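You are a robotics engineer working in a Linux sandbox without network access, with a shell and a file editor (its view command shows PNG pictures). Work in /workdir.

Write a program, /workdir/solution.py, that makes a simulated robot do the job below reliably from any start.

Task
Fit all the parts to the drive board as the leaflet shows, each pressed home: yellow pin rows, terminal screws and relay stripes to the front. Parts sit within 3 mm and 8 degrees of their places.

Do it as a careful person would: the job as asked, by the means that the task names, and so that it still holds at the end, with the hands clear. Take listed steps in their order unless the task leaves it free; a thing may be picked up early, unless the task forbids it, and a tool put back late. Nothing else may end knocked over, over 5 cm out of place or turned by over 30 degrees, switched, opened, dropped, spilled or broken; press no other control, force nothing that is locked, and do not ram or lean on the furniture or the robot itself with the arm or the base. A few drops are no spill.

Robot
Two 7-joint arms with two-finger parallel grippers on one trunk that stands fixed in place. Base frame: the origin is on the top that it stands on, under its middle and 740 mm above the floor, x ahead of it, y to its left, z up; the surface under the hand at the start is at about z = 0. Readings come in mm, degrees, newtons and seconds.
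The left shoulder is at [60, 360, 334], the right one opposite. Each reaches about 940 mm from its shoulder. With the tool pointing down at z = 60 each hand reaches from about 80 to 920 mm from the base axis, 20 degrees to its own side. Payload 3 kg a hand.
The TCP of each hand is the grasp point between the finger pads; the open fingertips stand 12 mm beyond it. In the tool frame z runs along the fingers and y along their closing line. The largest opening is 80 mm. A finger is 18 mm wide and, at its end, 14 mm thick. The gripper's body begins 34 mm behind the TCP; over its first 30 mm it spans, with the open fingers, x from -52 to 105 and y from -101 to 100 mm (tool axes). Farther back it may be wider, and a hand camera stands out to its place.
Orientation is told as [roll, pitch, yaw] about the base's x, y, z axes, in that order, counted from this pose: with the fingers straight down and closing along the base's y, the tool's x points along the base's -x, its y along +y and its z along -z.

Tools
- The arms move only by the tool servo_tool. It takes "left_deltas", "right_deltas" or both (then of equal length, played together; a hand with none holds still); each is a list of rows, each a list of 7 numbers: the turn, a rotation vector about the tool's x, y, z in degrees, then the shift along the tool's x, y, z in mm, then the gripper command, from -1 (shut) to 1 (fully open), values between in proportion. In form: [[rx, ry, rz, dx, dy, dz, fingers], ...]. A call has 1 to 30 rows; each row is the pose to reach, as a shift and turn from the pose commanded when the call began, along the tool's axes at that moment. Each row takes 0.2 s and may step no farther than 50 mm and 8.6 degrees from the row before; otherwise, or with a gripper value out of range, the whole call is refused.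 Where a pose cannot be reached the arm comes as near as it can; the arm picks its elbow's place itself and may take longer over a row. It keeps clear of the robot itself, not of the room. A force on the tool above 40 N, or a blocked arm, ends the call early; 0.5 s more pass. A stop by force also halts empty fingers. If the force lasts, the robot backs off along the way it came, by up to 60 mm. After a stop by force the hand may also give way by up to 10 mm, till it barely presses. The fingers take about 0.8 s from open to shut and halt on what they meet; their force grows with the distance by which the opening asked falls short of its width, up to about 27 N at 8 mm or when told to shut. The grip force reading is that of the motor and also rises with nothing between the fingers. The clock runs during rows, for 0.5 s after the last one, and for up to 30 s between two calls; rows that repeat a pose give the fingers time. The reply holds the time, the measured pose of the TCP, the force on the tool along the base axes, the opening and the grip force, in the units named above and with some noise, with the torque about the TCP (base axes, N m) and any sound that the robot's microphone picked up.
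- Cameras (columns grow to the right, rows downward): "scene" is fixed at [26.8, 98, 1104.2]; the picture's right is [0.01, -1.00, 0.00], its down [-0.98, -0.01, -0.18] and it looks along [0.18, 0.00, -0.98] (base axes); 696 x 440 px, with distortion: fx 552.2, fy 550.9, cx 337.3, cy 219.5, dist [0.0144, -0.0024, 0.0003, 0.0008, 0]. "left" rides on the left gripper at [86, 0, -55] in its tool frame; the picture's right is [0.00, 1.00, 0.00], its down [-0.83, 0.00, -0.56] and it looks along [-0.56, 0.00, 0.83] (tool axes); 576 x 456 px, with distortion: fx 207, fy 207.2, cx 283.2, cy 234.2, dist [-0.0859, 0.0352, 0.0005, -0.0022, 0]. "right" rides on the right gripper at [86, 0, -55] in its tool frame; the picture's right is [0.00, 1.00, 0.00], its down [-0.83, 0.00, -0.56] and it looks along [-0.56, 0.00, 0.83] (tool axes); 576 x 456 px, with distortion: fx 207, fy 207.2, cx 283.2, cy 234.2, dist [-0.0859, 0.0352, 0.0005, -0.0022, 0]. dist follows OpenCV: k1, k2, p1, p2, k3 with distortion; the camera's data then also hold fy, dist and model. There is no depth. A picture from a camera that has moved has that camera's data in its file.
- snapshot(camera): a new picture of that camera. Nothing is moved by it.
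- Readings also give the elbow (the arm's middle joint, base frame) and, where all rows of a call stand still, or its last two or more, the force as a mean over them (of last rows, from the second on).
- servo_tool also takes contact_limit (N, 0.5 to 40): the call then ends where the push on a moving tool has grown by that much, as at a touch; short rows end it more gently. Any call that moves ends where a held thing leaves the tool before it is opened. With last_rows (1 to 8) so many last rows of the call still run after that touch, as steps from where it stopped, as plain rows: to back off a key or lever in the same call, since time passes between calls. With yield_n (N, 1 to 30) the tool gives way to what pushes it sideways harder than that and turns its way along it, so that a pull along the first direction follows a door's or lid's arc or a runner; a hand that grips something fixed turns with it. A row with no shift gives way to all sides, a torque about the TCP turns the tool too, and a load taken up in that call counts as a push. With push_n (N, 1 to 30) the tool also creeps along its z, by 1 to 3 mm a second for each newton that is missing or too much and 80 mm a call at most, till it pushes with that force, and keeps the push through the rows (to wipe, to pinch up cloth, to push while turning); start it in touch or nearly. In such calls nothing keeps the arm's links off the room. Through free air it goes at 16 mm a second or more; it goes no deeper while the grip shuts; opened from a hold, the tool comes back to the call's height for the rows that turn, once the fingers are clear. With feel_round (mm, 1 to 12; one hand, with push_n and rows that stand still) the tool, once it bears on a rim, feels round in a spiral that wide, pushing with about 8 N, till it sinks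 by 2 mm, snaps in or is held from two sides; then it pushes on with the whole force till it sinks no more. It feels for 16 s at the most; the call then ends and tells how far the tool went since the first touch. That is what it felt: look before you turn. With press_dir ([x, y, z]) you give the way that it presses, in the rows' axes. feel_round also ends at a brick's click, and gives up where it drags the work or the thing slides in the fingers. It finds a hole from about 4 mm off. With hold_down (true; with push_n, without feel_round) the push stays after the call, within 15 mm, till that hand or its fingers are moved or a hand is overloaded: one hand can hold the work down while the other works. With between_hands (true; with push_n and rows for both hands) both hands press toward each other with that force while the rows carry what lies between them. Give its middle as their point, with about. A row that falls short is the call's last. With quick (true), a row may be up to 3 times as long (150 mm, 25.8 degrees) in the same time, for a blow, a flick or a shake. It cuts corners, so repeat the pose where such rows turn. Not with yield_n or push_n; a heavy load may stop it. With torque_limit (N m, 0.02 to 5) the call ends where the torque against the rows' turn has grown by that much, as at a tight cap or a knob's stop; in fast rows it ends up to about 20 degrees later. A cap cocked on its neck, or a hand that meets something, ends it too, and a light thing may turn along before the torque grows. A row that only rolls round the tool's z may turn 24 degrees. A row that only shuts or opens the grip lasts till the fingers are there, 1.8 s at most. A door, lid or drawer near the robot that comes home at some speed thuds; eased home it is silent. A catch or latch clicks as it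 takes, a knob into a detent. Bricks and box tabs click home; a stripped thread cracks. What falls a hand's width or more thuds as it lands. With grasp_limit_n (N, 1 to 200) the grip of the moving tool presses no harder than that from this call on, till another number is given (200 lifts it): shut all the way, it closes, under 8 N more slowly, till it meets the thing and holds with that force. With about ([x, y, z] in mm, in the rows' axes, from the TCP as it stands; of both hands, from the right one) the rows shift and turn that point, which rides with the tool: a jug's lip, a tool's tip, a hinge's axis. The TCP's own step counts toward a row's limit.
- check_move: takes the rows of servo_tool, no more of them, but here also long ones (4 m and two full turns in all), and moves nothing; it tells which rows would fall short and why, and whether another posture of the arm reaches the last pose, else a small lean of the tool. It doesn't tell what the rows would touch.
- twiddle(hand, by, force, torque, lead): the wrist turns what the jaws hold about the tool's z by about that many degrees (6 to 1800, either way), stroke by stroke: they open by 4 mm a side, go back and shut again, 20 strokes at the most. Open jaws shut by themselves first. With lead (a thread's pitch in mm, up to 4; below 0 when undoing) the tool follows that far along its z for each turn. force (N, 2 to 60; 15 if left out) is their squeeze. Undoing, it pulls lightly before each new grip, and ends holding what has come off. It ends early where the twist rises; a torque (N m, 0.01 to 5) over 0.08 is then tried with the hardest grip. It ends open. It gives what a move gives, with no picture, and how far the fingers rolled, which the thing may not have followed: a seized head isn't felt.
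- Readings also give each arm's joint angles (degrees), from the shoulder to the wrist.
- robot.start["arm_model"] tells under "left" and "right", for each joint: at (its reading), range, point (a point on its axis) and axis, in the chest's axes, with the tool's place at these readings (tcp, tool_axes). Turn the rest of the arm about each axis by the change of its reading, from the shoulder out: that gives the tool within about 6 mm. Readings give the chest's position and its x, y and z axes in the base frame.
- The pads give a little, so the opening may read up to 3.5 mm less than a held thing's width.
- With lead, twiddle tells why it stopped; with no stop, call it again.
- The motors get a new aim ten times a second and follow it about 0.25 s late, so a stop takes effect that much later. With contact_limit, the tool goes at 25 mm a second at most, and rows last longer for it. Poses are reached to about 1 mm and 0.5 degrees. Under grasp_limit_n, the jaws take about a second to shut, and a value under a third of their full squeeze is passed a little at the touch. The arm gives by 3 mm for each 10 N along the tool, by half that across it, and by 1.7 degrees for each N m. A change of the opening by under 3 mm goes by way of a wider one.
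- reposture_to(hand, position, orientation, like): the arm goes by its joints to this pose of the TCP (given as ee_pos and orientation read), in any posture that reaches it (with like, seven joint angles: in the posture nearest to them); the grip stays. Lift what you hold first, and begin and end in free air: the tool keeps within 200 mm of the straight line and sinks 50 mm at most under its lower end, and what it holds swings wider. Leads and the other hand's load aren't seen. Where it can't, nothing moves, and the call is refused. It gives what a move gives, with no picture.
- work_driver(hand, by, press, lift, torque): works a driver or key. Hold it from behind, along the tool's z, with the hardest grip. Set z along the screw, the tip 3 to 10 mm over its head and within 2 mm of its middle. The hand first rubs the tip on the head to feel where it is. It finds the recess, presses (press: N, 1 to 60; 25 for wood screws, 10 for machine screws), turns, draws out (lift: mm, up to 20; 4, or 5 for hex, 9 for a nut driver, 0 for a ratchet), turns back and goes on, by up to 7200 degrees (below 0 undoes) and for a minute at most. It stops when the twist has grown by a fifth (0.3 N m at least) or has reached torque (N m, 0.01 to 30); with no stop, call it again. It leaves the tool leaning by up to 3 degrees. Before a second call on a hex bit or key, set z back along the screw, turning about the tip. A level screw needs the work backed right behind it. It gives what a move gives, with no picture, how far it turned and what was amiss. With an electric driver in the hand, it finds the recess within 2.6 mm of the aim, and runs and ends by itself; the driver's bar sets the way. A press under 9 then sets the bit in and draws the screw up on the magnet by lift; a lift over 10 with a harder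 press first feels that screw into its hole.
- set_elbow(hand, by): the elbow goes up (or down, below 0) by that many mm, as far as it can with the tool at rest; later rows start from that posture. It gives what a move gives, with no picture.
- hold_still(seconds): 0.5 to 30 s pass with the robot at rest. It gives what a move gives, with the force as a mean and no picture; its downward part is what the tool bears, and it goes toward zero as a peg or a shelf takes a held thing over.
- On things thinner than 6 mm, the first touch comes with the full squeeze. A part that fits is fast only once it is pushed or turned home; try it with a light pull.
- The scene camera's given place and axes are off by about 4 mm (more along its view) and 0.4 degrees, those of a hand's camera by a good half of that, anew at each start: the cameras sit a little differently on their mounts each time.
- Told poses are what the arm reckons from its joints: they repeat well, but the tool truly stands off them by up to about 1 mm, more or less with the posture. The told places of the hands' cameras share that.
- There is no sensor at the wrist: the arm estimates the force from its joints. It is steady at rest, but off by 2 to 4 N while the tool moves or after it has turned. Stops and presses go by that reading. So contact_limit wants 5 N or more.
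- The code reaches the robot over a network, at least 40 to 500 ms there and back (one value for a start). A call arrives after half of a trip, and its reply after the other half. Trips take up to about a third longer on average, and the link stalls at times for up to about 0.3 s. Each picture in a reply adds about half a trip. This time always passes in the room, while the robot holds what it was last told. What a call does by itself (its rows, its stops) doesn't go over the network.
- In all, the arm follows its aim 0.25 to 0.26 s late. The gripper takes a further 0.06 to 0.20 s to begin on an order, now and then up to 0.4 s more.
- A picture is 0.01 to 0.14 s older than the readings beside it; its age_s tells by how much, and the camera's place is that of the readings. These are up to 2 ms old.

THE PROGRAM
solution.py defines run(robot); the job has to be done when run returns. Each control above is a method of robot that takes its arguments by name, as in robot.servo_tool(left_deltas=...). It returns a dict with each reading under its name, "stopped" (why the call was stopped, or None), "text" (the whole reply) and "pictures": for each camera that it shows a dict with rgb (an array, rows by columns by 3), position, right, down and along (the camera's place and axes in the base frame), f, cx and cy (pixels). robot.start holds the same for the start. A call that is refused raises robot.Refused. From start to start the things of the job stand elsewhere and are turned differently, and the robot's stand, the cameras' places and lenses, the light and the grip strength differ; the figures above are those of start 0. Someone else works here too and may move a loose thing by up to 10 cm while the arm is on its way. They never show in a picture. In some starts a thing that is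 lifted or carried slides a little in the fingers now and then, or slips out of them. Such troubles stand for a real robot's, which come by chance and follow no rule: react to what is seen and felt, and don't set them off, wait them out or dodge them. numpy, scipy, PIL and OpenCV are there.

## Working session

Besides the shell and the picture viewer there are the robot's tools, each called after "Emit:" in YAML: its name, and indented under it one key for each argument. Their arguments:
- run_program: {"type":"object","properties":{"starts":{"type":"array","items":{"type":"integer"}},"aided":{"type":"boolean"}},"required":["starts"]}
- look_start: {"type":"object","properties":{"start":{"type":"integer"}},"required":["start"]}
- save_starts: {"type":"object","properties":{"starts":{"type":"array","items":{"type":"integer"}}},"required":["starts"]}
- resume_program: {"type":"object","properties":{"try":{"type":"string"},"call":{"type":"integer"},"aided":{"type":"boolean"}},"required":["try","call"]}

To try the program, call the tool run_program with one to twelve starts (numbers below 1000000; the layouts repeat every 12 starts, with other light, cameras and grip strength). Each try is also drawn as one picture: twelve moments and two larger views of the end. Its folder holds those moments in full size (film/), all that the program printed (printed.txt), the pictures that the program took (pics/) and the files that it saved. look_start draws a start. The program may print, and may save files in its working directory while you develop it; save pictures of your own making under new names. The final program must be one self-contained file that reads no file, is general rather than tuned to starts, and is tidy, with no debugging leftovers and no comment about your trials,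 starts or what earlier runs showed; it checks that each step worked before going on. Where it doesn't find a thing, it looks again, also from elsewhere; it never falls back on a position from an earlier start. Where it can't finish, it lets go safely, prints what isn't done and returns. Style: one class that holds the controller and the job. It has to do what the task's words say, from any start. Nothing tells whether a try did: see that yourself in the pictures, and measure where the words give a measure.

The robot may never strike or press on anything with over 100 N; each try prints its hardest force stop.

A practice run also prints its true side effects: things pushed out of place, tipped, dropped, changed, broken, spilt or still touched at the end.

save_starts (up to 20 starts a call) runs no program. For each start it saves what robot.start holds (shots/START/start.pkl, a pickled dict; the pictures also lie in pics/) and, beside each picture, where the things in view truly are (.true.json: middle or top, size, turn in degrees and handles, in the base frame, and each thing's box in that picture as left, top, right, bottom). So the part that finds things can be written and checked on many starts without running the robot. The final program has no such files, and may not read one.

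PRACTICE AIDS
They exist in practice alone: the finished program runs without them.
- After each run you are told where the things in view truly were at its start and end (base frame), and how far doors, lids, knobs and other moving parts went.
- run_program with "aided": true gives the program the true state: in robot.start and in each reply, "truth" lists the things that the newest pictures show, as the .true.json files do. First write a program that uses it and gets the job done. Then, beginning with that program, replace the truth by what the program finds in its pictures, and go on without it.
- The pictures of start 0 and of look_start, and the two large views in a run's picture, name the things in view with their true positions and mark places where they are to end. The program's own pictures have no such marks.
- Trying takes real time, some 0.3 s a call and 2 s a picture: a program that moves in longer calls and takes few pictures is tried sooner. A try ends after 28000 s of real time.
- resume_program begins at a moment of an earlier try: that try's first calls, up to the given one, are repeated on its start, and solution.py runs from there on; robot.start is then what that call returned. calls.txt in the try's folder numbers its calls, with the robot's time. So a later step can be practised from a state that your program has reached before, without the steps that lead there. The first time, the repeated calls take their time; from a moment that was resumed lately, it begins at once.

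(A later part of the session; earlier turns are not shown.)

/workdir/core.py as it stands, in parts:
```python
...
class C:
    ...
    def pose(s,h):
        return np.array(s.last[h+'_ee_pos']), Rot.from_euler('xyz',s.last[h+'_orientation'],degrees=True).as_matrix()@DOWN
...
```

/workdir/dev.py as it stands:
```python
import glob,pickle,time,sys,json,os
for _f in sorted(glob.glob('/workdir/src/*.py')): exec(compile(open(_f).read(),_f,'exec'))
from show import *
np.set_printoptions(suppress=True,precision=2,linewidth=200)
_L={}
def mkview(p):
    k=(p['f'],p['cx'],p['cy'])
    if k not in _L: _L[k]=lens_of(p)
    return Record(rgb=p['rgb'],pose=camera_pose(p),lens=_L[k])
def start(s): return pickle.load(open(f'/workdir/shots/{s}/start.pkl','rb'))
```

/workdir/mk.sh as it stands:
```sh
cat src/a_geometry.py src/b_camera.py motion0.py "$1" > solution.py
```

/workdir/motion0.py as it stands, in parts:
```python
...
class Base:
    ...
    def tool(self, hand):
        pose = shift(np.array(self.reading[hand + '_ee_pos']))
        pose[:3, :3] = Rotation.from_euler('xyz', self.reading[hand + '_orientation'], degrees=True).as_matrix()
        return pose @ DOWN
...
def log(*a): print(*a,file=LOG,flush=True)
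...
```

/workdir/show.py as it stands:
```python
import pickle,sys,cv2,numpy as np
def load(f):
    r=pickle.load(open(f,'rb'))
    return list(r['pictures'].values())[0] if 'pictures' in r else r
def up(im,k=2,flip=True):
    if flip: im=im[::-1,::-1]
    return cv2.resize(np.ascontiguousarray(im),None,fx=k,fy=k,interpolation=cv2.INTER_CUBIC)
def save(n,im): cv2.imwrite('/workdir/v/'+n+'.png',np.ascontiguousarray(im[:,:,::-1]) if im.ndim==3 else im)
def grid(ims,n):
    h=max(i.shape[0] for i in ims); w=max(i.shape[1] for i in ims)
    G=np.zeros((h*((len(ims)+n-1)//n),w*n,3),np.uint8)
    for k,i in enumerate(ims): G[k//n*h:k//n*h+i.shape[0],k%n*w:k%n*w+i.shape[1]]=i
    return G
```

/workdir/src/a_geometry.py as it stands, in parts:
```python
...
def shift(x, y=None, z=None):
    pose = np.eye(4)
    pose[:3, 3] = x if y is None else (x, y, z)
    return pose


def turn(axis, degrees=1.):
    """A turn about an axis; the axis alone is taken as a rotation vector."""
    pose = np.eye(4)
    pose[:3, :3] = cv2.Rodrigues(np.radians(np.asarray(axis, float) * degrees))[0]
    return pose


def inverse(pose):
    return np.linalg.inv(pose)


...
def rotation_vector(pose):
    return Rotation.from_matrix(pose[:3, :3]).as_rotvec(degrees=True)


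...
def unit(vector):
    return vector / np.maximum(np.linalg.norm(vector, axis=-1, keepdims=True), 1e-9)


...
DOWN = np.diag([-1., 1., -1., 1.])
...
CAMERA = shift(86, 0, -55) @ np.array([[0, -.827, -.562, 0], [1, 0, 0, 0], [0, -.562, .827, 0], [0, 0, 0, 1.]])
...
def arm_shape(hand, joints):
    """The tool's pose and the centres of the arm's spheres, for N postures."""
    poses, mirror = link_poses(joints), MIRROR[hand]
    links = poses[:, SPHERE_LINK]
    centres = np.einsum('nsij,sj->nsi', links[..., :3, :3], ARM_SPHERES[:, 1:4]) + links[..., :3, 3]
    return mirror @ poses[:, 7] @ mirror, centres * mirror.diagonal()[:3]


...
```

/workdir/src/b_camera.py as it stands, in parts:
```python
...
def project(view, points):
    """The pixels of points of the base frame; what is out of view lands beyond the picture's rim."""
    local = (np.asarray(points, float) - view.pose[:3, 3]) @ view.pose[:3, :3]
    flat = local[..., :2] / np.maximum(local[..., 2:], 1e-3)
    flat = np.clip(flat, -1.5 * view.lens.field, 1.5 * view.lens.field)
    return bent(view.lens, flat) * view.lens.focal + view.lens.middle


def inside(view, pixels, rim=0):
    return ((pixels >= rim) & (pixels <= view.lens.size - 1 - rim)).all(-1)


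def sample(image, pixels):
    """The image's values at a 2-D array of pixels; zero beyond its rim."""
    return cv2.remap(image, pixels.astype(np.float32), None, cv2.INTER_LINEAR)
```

```bash
cd /workdir; ls -l --time-style=full-iso runs/008*/scene.pkl runs/008*/log.txt | cut -c30-; for s in 12 3 6; do grep -c VIEW runs/008_start$s/log.txt; grep -E "REFUSED|no route" runs/008_start$s/log.txt | sed 's/  */ /g' | cut -c1-330 | head -5;  grep -cE "REFUSED|no route" runs/008_start$s/log.txt; done; cat runs/008*/log.txt | grep -o "dq.*" | python3 -c "
import sys,re,numpy as np
D=np.array([[float(x) for x in re.findall(r'-?\d+\.?\d*',l)] for l in sys.stdin]); m=abs(D).max(1); print(len(D),np.percentile(m,[50,90,97,100])); print(D[np.argsort(-m)[:6]])"
cat >> dev.py <<'E'
def closeup(v,c,half=20,n=256,up=Z):
    "virtual pinhole view aimed at c"
    c=np.array(c,float); d=unit(c-v.pose[:3,3]); r=unit(np.cross(d,up)); u=np.cross(d,r)
    g=np.linspace(-half,half,n)
    return cv2.remap(v.rgb,project(v,c+g[None,:,None]*r+g[:,None,None]*u).astype(np.float32),None,cv2.INTER_CUBIC)
def loadv(f):
    r=pickle.load(open(f,'rb')); cam=list(r['pictures'])[0]; v=mkview(r['pictures'][cam]); v.r=r; v.hand=cam; v.name=os.path.basename(f)[:-4]
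    if cam!='scene':
        v.tool=shift(np.array(r['last'][cam+'_ee_pos'])); v.tool[:3,:3]=Rotation.from_euler('xyz',r['last'][cam+'_orientation'],degrees=True).as_matrix(); v.tool=v.tool@DOWN
    return v
def views(pat): return [loadv(f) for f in sorted(glob.glob(pat+'.pkl'))]
E
python3 - <<'E'
from dev import *
V=views('runs/008_start3/right_p5_*')
save('a',grid([closeup(v,v.r['thing']['centre'],19,380) for v in V],4))
M=np.array([inverse(v.tool)@v.pose for v in views('runs/008_start3/right_*')])
print(M[:,:3,3].mean(0),M[:,:3,3].std(0),np.array([rotation_vector(inverse(M[0])@m) for m in M]).std(0))
E
```

```text
92 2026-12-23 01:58:53.514121653 +0000 runs/008_start12/log.txt
69 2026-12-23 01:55:53.340448990 +0000 runs/008_start12/scene.pkl
68 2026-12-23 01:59:17.581755194 +0000 runs/008_start3/log.txt
66 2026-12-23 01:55:54.153764330 +0000 runs/008_start3/scene.pkl
76 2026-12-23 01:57:54.421758929 +0000 runs/008_start6/log.txt
70 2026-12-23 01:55:53.927766524 +0000 runs/008_start6/scene.pkl
51
REFUSED [ 21.3 67.4 54.5 106.2 -72.1 25.7 -2.9] [ 27.82 62.56 54.31 106.56 -56.82 43.63 -51. ] [14.56] it found no way there; nothing moved
REFUSED [ 25.1 60.5 52.5 105.2 -56.3 38.8 -20.2] [ 31.26 63.68 51.81 100.5 -58.19 41.27 -27. ] [15.] it found no way there; nothing moved
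REFUSED [ 25.1 60.5 52.5 105.2 -56.3 38.8 -20.2] [ 23.74 64.43 57.11 108.01 -51.18 40.84 -57. ] [14.28] it found no way there; nothing moved
REFUSED [ 25.1 60.5 52.5 105.2 -56.3 38.8 -20.2] [ 26.83 65.13 54.33 103.34 -56.84 35.08 -30. ] [14.23] it found no way there; nothing moved
REFUSED [ 25.1 60.5 52.5 105.2 -56.3 38.8 -20.2] [ 26.62 62.42 55.6 106.95 -57.09 44.65 -51. ] [14.56] it found no way there; nothing moved
23
69
no route
REFUSED [ 45.5 36.2 23.8 111.6 17.6 28.5 -73.2] [ 52.57 43.07 28.68 116.76 19.36 13.36 -84. ] [17.53] it found no way there; nothing moved
REFUSED [ 45.5 36.2 23.8 111.6 17.6 28.5 -73.2] [ 42.95 43.65 36.35 119.57 4.55 23.84 -96. ] [18.39] it found no way there; nothing moved
REFUSED [ 45.4 23.6 23.6 113.2 -7.8 52.6 -93.4] [ 48.38 38.09 31. 120.47 -7.25 39.05 -126. ] [20.72] it found no way there; nothing moved
REFUSED [ 45.4 23.6 23.6 113.2 -7.8 52.6 -93.4] [ 49.42 37.35 29.78 123.11 -17.95 32.39 -117. ] [17.61] it found no way there; nothing moved
16
41
0
384 [ 1.4    4.17   8.353 26.5  ]
[[ 26.5  11.  -17.8  -0.6  -8.7  20.4   2.3]
 [-18.1   0.1  18.3   0.1   0.6   0.   -0.6]
 [-15.7   0.1  15.6   0.   -0.4   0.1   0.1]
 [ 14.9   0.3 -14.6  -0.5   2.   -0.3  -2.3]
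 [ 11.7  -0.2 -11.5  -0.   -0.    0.4   0.4]
 [ 10.9   0.  -10.4  -0.3  -1.9   0.    2.3]]
[ 86.26  -0.05 -53.87] [0.41 0.6  0.29] [0.05 0.05 0.05]
```

View /workdir/v/a.png

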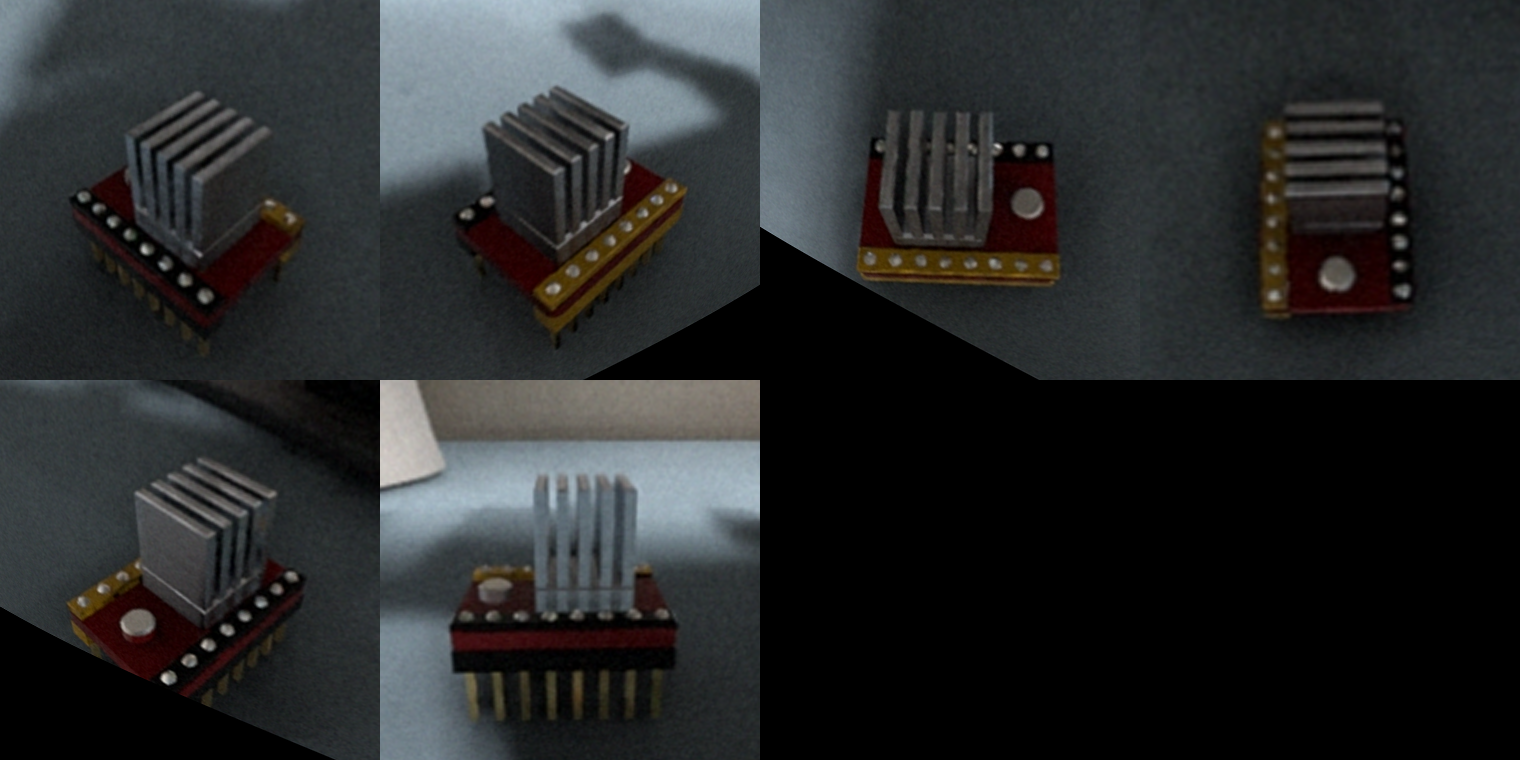

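```bash
cd /workdir
python3 - <<'E'
from dev import *
for pat in ('3/right','3/left','12/right','6/left'):
    V=views(f'runs/008_start{pat}_*')
    A=np.concatenate([np.c_[v.tool[:3,:3],np.eye(3)] for v in V]); y=np.concatenate([v.pose[:3,3]-v.tool[:3,3] for v in V])
    x=np.linalg.lstsq(A,y,rcond=None)[0]; print(pat,x,(A@x-y).std())
    F=np.array([arm_shape(v.hand,v.r['last'][v.hand+'_joint angles'])[0][0] for v in V])
    A=np.concatenate([np.c_[f[:3,:3],np.eye(3)] for f in F]); y=np.concatenate([v.pose[:3,3]-f[:3,3] for v,f in zip(V,F)])
    x=np.linalg.lstsq(A,y,rcond=None)[0]; print('  fk-cam',x,(A@x-y).std())
    y=np.concatenate([v.tool[:3,3]-f[:3,3] for v,f in zip(V,F)])
    x=np.linalg.lstsq(A,y,rcond=None)[0]; print('  fk-tool',x,(A@x-y).std())
    print('  rot',np.mean([rotation_vector(inverse(v.tool@CAMERA)@v.pose) for v in V],0))
V=views('runs/008_start6/left_cal*')[:4]+views('runs/008_start6/left_br[ds][13]')+views('runs/008_start3/right_brd[4]')
save('a',grid([up(v.rgb,1) for v in V],3))
E
```

```text
3/right [ 85.78   0.01 -54.43  -0.67  -0.17  -0.67] 0.27913522892267595
  fk-cam [ 85.74  -0.08 -54.29  -0.68  -0.16  -0.58] 0.42214791627384857
  fk-tool [-0.04 -0.08  0.15 -0.01  0.01  0.11] 0.35206154805236156
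  rot [-0.01  0.05 -0.03]
3/left [ 85.54   0.09 -54.79   0.71   0.15  -0.7 ] 0.24995573541933713
  fk-cam [ 85.65  -0.03 -54.76   0.81   0.11  -0.58] 0.3241262458754493
  fk-tool [ 0.1  -0.09  0.02  0.08 -0.06  0.11] 0.2509780172898639
  rot [-0.    0.06 -0.03]
12/right [ 85.71   0.01 -54.49  -0.93  -0.5   -1.2 ] 0.20247298070601755
  fk-cam [ 85.76   0.06 -54.55  -0.9   -0.52  -1.22] 0.3413194868421189
  fk-tool [ 0.06  0.04 -0.05  0.04 -0.   -0.01] 0.3397155502974064
  rot [-0.02  0.05 -0.02]
6/left [ 85.61  -0.07 -54.52  -0.75   0.41  -0.39] 0.19414372475397546
  fk-cam [ 85.75  -0.09 -54.32  -0.63   0.42  -0.16] 0.2906235108843491
  fk-tool [ 0.14 -0.03  0.19  0.12  0.01  0.23] 0.29582578084019234
  rot [-0.02  0.03  0.  ]
```

View /workdir/v/a.png

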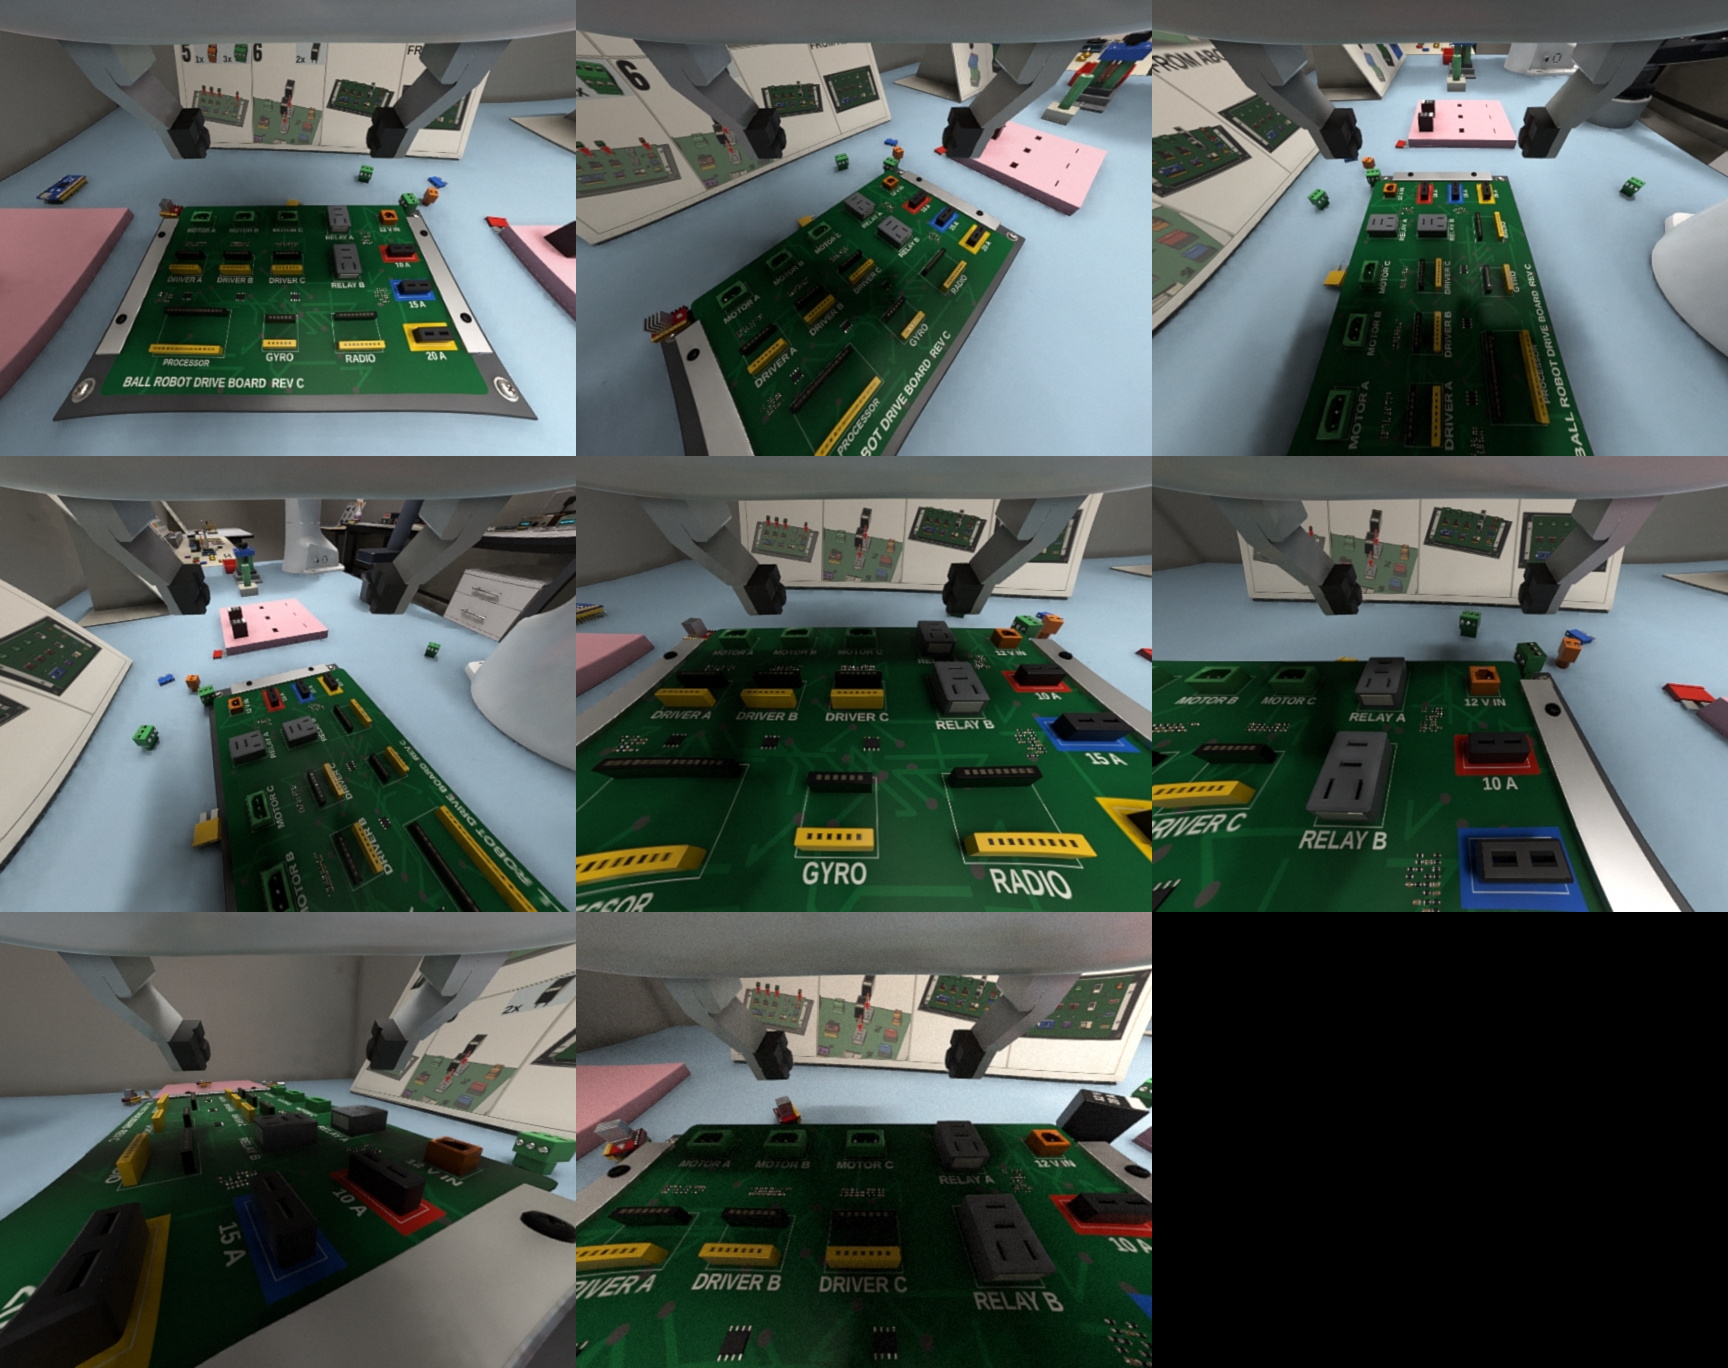

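```bash
cd /workdir; cat > ba.py <<'E'
from dev import *
def delta(x): return shift(x[3:6])@turn(x[:3])
S=.25
def gridp(c,z,hx=90,hy=145,S=S):
    xs=c[0]+hx-np.arange(int(2*hx/S)+1)*S; ys=c[1]+hy-np.arange(int(2*hy/S)+1)*S
    return np.stack(list(np.meshgrid(xs,ys,indexing='ij'))+[np.full((len(xs),len(ys)),float(z))],-1)
def run(pat,c):
    V=views(pat+'_cal*')+views(pat+'_br*')
    A=np.concatenate([np.c_[v.tool[:3,:3],np.eye(3)] for v in views(pat+'_*')]); y=np.concatenate([v.pose[:3,3]-v.tool[:3,3] for v in views(pat+'_*')])
    b=np.linalg.lstsq(A,y,rcond=None)[0][3:]
    for v in V: v.told=shift(-b)@v.pose; v.pose=v.told
    z=20.;x=np.zeros(7+6*len(V)); x[6]=z
    for it in range(4):
        P=gridp(c,x[6]); O=[];M=[]
        for v in V:
            px=project(v,P); g=np.log(sample(v.rgb,px)[...,[0,2]].min(2).astype(np.float32)+25); O.append(g-cv2.GaussianBlur(g,None,8))
            res=np.linalg.norm(np.gradient(px,axis=0),axis=-1); res=np.minimum(res,np.linalg.norm(np.gradient(px,axis=1),axis=-1))/S
            M.append(inside(v,px,3)&~((px[...,1]>280)&(abs(px[...,0]-283)>65))&(px[...,1]<400)&(res>.8))
        if it<2: ref=O[0]
        else: ref=(np.array(O)*M).sum(0)/np.maximum(np.sum(M,0),1); ref=ref.astype(np.float32)
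        pts=cv2.goodFeaturesToTrack(ref,250,.05,22,blockSize=15,mask=((abs(P[...,0]-c[0])<72)&(abs(P[...,1]-c[1])<108)).astype(np.uint8))[:,0].astype(int)
        obs=[];r=18;s=(30,12,6,6)[it]
        for k,(u,w) in enumerate(pts):
            for i,v in enumerate(V):
                if not M[i][w-r:w+r+1,u-r:u+r+1].all(): continue
                m=cv2.matchTemplate(O[i][w-r-s:w+r+s+1,u-r-s:u+r+s+1],ref[w-r:w+r+1,u-r:u+r+1],cv2.TM_CCOEFF_NORMED)
                a,bb=np.unravel_index(m.argmax(),m.shape)
                if m.max()<.72 or min(a,bb)==0 or max(a,bb)==2*s: continue
                f=lambda l,c,r:.5*(l-r)/(l-2*c+r)
                obs.append((k,i,*project(v,P[w,u]-S*np.array([a-s+f(*m[a-1:a+2,bb]),bb-s+f(*m[a,bb-1:bb+2]),0]))))
        obs=np.array(obs); K=obs[:,0].astype(int); keep=np.bincount(K)[K]>=3; obs=obs[keep];K=K[keep]; I=obs[:,1].astype(int)
        rays=sample(V[0].lens.rays,obs[None,:,2:])[0]
        def res(x):
            T=np.array([v.told@delta(x[7+6*i:13+6*i])@delta(x[:6]) for i,v in enumerate(V)])
            d=np.einsum('nij,nj->ni',T[I,:3,:3],rays); p=T[I,:3,3]+d*((x[6]-T[I,2,3])/d[:,2])[:,None]
            m=np.stack([np.bincount(K,p[:,j])/np.maximum(np.bincount(K),1) for j in (0,1)],1)
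            e=(p[:,:2]-m[K])/.1; e=e/(1+(e**2).sum(1,keepdims=True)/4)**.4
            return np.r_[e.ravel(),(x[7:].reshape(-1,6)/[.06,.06,.06,.3,.3,.3]).ravel(),x[:6]/[.5,.5,.5,3,3,3]]
        o=least_squares(res,x,max_nfev=30); x=o.x
        for i,v in enumerate(V): v.pose=v.told@delta(x[7+6*i:13+6*i])@delta(x[:6])
    print(pat,len(obs),'mount',x[:6],'z',x[6].round(2),'res',np.median(abs(o.fun[:2*len(obs)])).round(2)*.1,'b',b)
    D=np.array([np.r_[v.told[:3,:3]@x[7+6*i:10+6*i],v.told[:3,:3]@x[10+6*i:13+6*i]] for i,v in enumerate(V)]); print(D.std(0)); 
    if '6/' in pat: print(D)
    pickle.dump(dict(mount=delta(x[:6]),b=b,z=x[6],poses={v.name:v.pose for v in V}),open(pat+'.cal','wb'))
if __name__=='__main__':
    run('runs/008_start6/left',(320,342)); run('runs/008_start3/right',(320,142)); run('runs/008_start3/left',(320,142)); run('runs/008_start12/right',(320,142))
E
time python3 ba.py
```

```text
runs/008_start6/left 1115 mount [ 0.09 -0.04  0.11 -2.1  -1.66  1.86] z 21.43 res 0.042 b [-0.75  0.41 -0.39]
[0.07 0.04 0.03 0.22 0.22 0.24]
[[ 0.1  -0.01  0.02 -0.47  0.24 -0.3 ]
 [ 0.09 -0.02 -0.04 -0.11 -0.01 -0.29]
 [-0.01 -0.03  0.06 -0.22  0.22 -0.23]
 [ 0.02 -0.09 -0.03  0.3   0.47  0.32]
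 [-0.09 -0.04 -0.09  0.08  0.04 -0.07]
 [ 0.06  0.04  0.03 -0.17  0.24 -0.05]
 [ 0.03  0.06  0.05 -0.09 -0.   -0.24]
 [ 0.   -0.01 -0.01  0.29 -0.04  0.26]
 [-0.07 -0.04  0.02  0.25 -0.15 -0.  ]
 [-0.14 -0.05  0.01  0.01 -0.14 -0.01]
 [-0.21  0.02  0.01  0.15 -0.2   0.09]
 [-0.09 -0.03 -0.02  0.03  0.01  0.11]
 [-0.07  0.    0.02 -0.28 -0.11  0.28]
 [-0.03 -0.02 -0.03  0.18 -0.5   0.38]
 [-0.03 -0.03 -0.01  0.18 -0.12  0.26]
 [-0.03 -0.   -0.01  0.24  0.16 -0.33]
 [-0.1   0.1   0.02 -0.34 -0.05 -0.42]
 [-0.05  0.03  0.01 -0.11  0.21  0.05]
 [-0.06 -0.04  0.02  0.1  -0.26  0.19]]
runs/008_start3/right 1078 mount [-0.16  0.08  0.29  0.13  1.14 -0.62] z 21.11 res 0.045000000000000005 b [-0.67 -0.17 -0.67]
[0.03 0.04 0.02 0.15 0.12 0.12]
runs/008_start3/left 874 mount [-0.03 -0.06  0.03  1.99  0.09 -1.19] z 21.85 res 0.036 b [ 0.71  0.15 -0.7 ]
[0.03 0.03 0.02 0.13 0.11 0.13]
runs/008_start12/right 62 mount [0.08 0.1  0.07 0.13 5.33 4.63] z 39.7 res 0.051000000000000004 b [-0.93 -0.5  -1.2 ]
[0.01 0.01 0.02 0.1  0.12 0.17]
real	1m36.216s
user	1m58.348s
sys	0m2.369s
```

```bash
cd /workdir; rm runs/008_start12/right.cal; cat >> dev.py <<'E'
def calviews(pat,sub):
    V=views(pat+sub); c=pickle.load(open(pat+'.cal','rb'))
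    for v in V: v.pose=c['poses'].get(v.name,shift(-c['b'])@v.pose@c['mount'])
    return V
def ortho(V,o,ex,ey,u0,u1,v0,v1,S,tick=5,gamma=.6,fingers=True):
    us=np.arange(u0,u1,S); vs=np.arange(v1,v0,-S)
    P=np.array(o)+us[None,:,None]*np.array(ex)+vs[:,None,None]*np.array(ey)
    acc=0;W=1e-9
    for v in V:
        px=project(v,P); res=np.minimum(np.linalg.norm(np.gradient(px,axis=0),axis=-1),np.linalg.norm(np.gradient(px,axis=1),axis=-1))/S
        w=(inside(v,px,2)&~(fingers&(px[...,1]>285)&(abs(px[...,0]-283)>70))&(px[...,1]<405))*res**3
        acc=acc+cv2.remap(v.rgb,px.astype(np.float32),None,cv2.INTER_CUBIC)*w[...,None]; W=W+w[...,None]
    im=(255*(acc/W/255)**gamma).astype(np.uint8)
    for u in np.arange(np.ceil(u0/tick)*tick,u1,tick):
        x=int(round((u-u0)/S)); big=abs(u/tick)%(4 if tick==5 else 5)<.01; im[:10 if big else 5,x:x+1]=(255,255,0); im[-5:,x:x+1]=(255,255,0)
        if big: cv2.putText(im,'%g'%u,(x-8,22),0,.4,(255,255,0)); im[::8,x:x+1]=(255,0,255)
    for w in np.arange(np.ceil(v0/tick)*tick,v1,tick):
        y=int(round((v1-w)/S)); big=abs(w/tick)%(4 if tick==5 else 5)<.01; im[y:y+1,:10 if big else 5]=(255,255,0); im[y:y+1,-5:]=(255,255,0)
        if big: cv2.putText(im,'%g'%w,(12,y+4),0,.4,(255,255,0)); im[y:y+1,::8]=(255,0,255)
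    return im
E
python3 - <<'E'
from dev import *
V=calviews('runs/008_start6/left','_cal*')+calviews('runs/008_start6/left','_brd*')
save('a',ortho(V,(320,342,21.43),-Y,X,-150,150,-95,95,.19))
E
```

```text
(no output)
```

View /workdir/v/a.png

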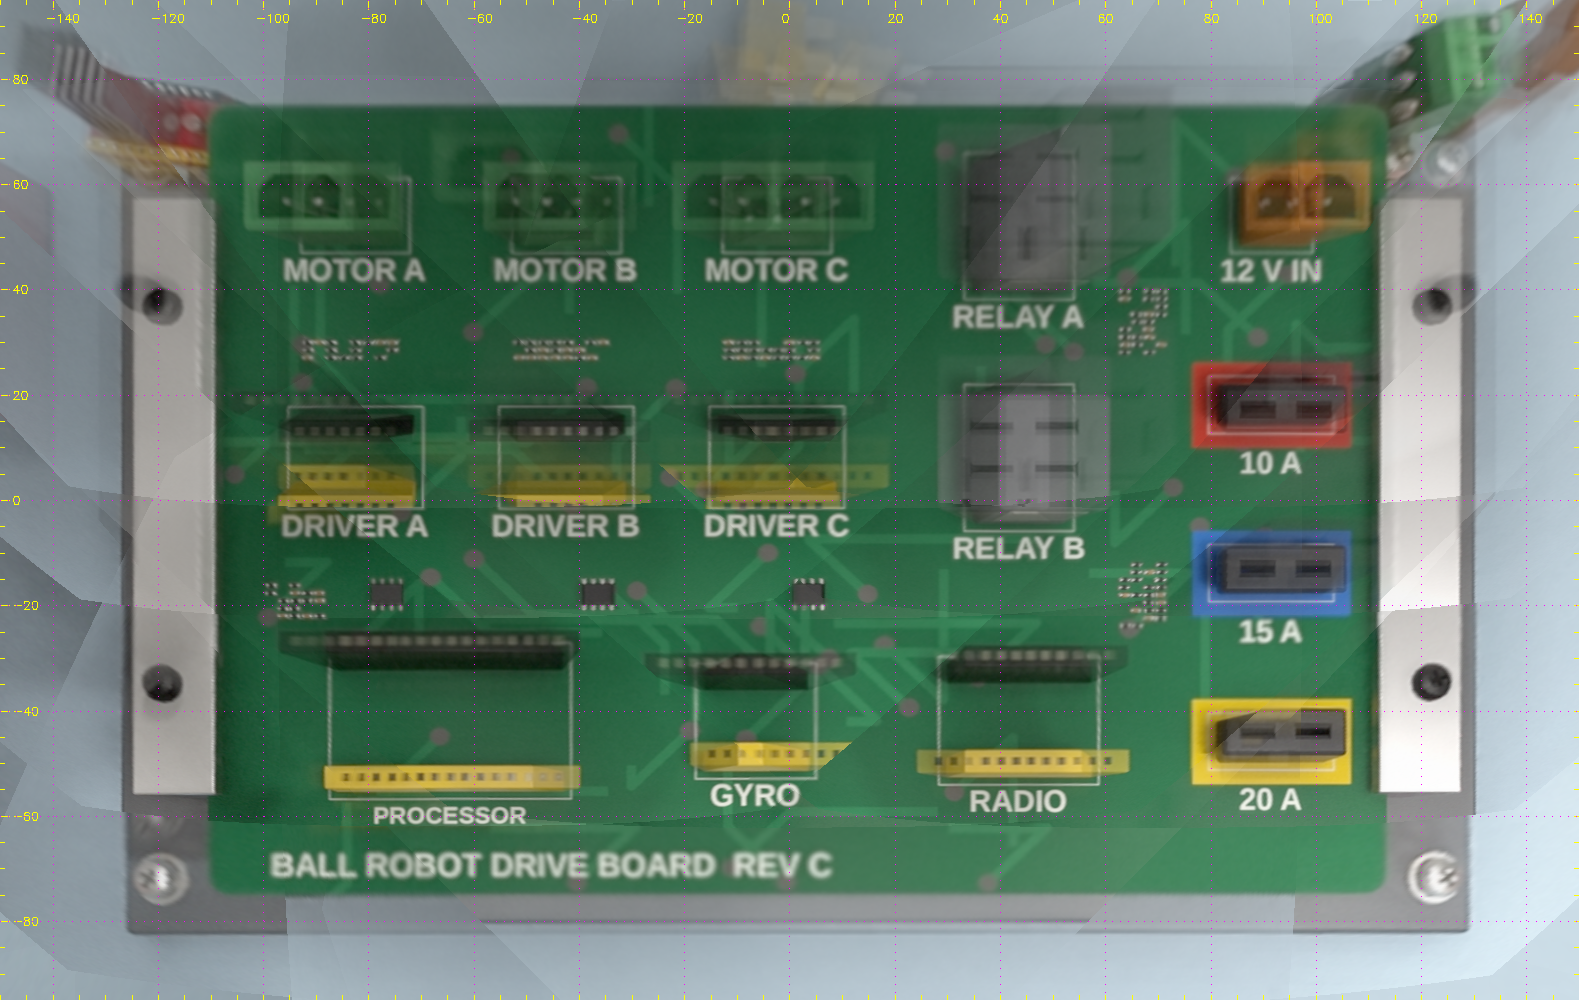

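```bash
cd /workdir
python3 - <<'E'
from dev import *
def gam(im): return (255*np.clip(im/np.percentile(im,99.7),0,1)**.7).astype(np.uint8)
ims=[]
for pat,h in (('12/right_p4',16),('12/right_p8',16),('12/right_p9',16),('12/right_p11',26),('12/right_p12',16),('3/right_p14',16)):
    V=views('runs/008_start'+pat+'_*'); print(pat,[v.name[-4:] for v in V])
    V=V[::max(1,len(V)//5)][:6]
    ims+=[gam(closeup(v,v.r['thing']['centre'],h+2,250)) for v in V]
save('a',grid(ims,7))
ims=[]
for pat,h in (('12/right_p0',28),('6/left_p0',28),('6/left_p1',16),('3/left_p1',16),('3/left_p2',20)):
    V=views('runs/008_start'+pat+'_*'); print(pat,[v.name[-4:] for v in V])
    V=V[::max(1,len(V)//5)][:6]
    ims+=[gam(closeup(v,v.r['thing']['centre'],h+2,250)) for v in V]
save('b',grid(ims,6))
E
```

```text
12/right_p4 ['0_45', '1_70', '2_45', '3_70', '4_45', '5_20', '5_70', '6_45', '7_20', '7_70']
12/right_p8 ['0_45', '1_20', '1_70', '2_45', '3_20', '5_70', '6_45', '7_70']
12/right_p9 ['0_45', '1_20', '1_70', '2_45', '3_20', '3_70', '4_45', '5_20', '5_70', '6_45', '7_70']
12/right_p11 ['1_70', '3_20', '7_70']
12/right_p12 ['1_70', '7_70']
3/right_p14 ['1_20', '2_45', '3_20', '5_70', '7_70']
12/right_p0 ['0_45', '1_70', '2_45', '3_20', '3_70', '4_45', '5_70', '6_45', '7_20', '7_70']
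6/left_p0 ['0_45', '1_20', '1_70', '2_45', '3_70', '4_45', '5_20', '5_70', '6_45', '7_20', '7_70']
6/left_p1 ['0_45', '1_20', '1_70', '2_45', '3_70', '4_45', '5_20', '5_70', '6_45', '7_20', '7_70']
3/left_p1 ['0_45', '1_70', '2_45', '3_70', '4_45', '5_70', '6_45', '7_70']
3/left_p2 ['0_45', '1_70', '2_45', '3_70', '4_45', '5_70', '6_45', '7_70']
```

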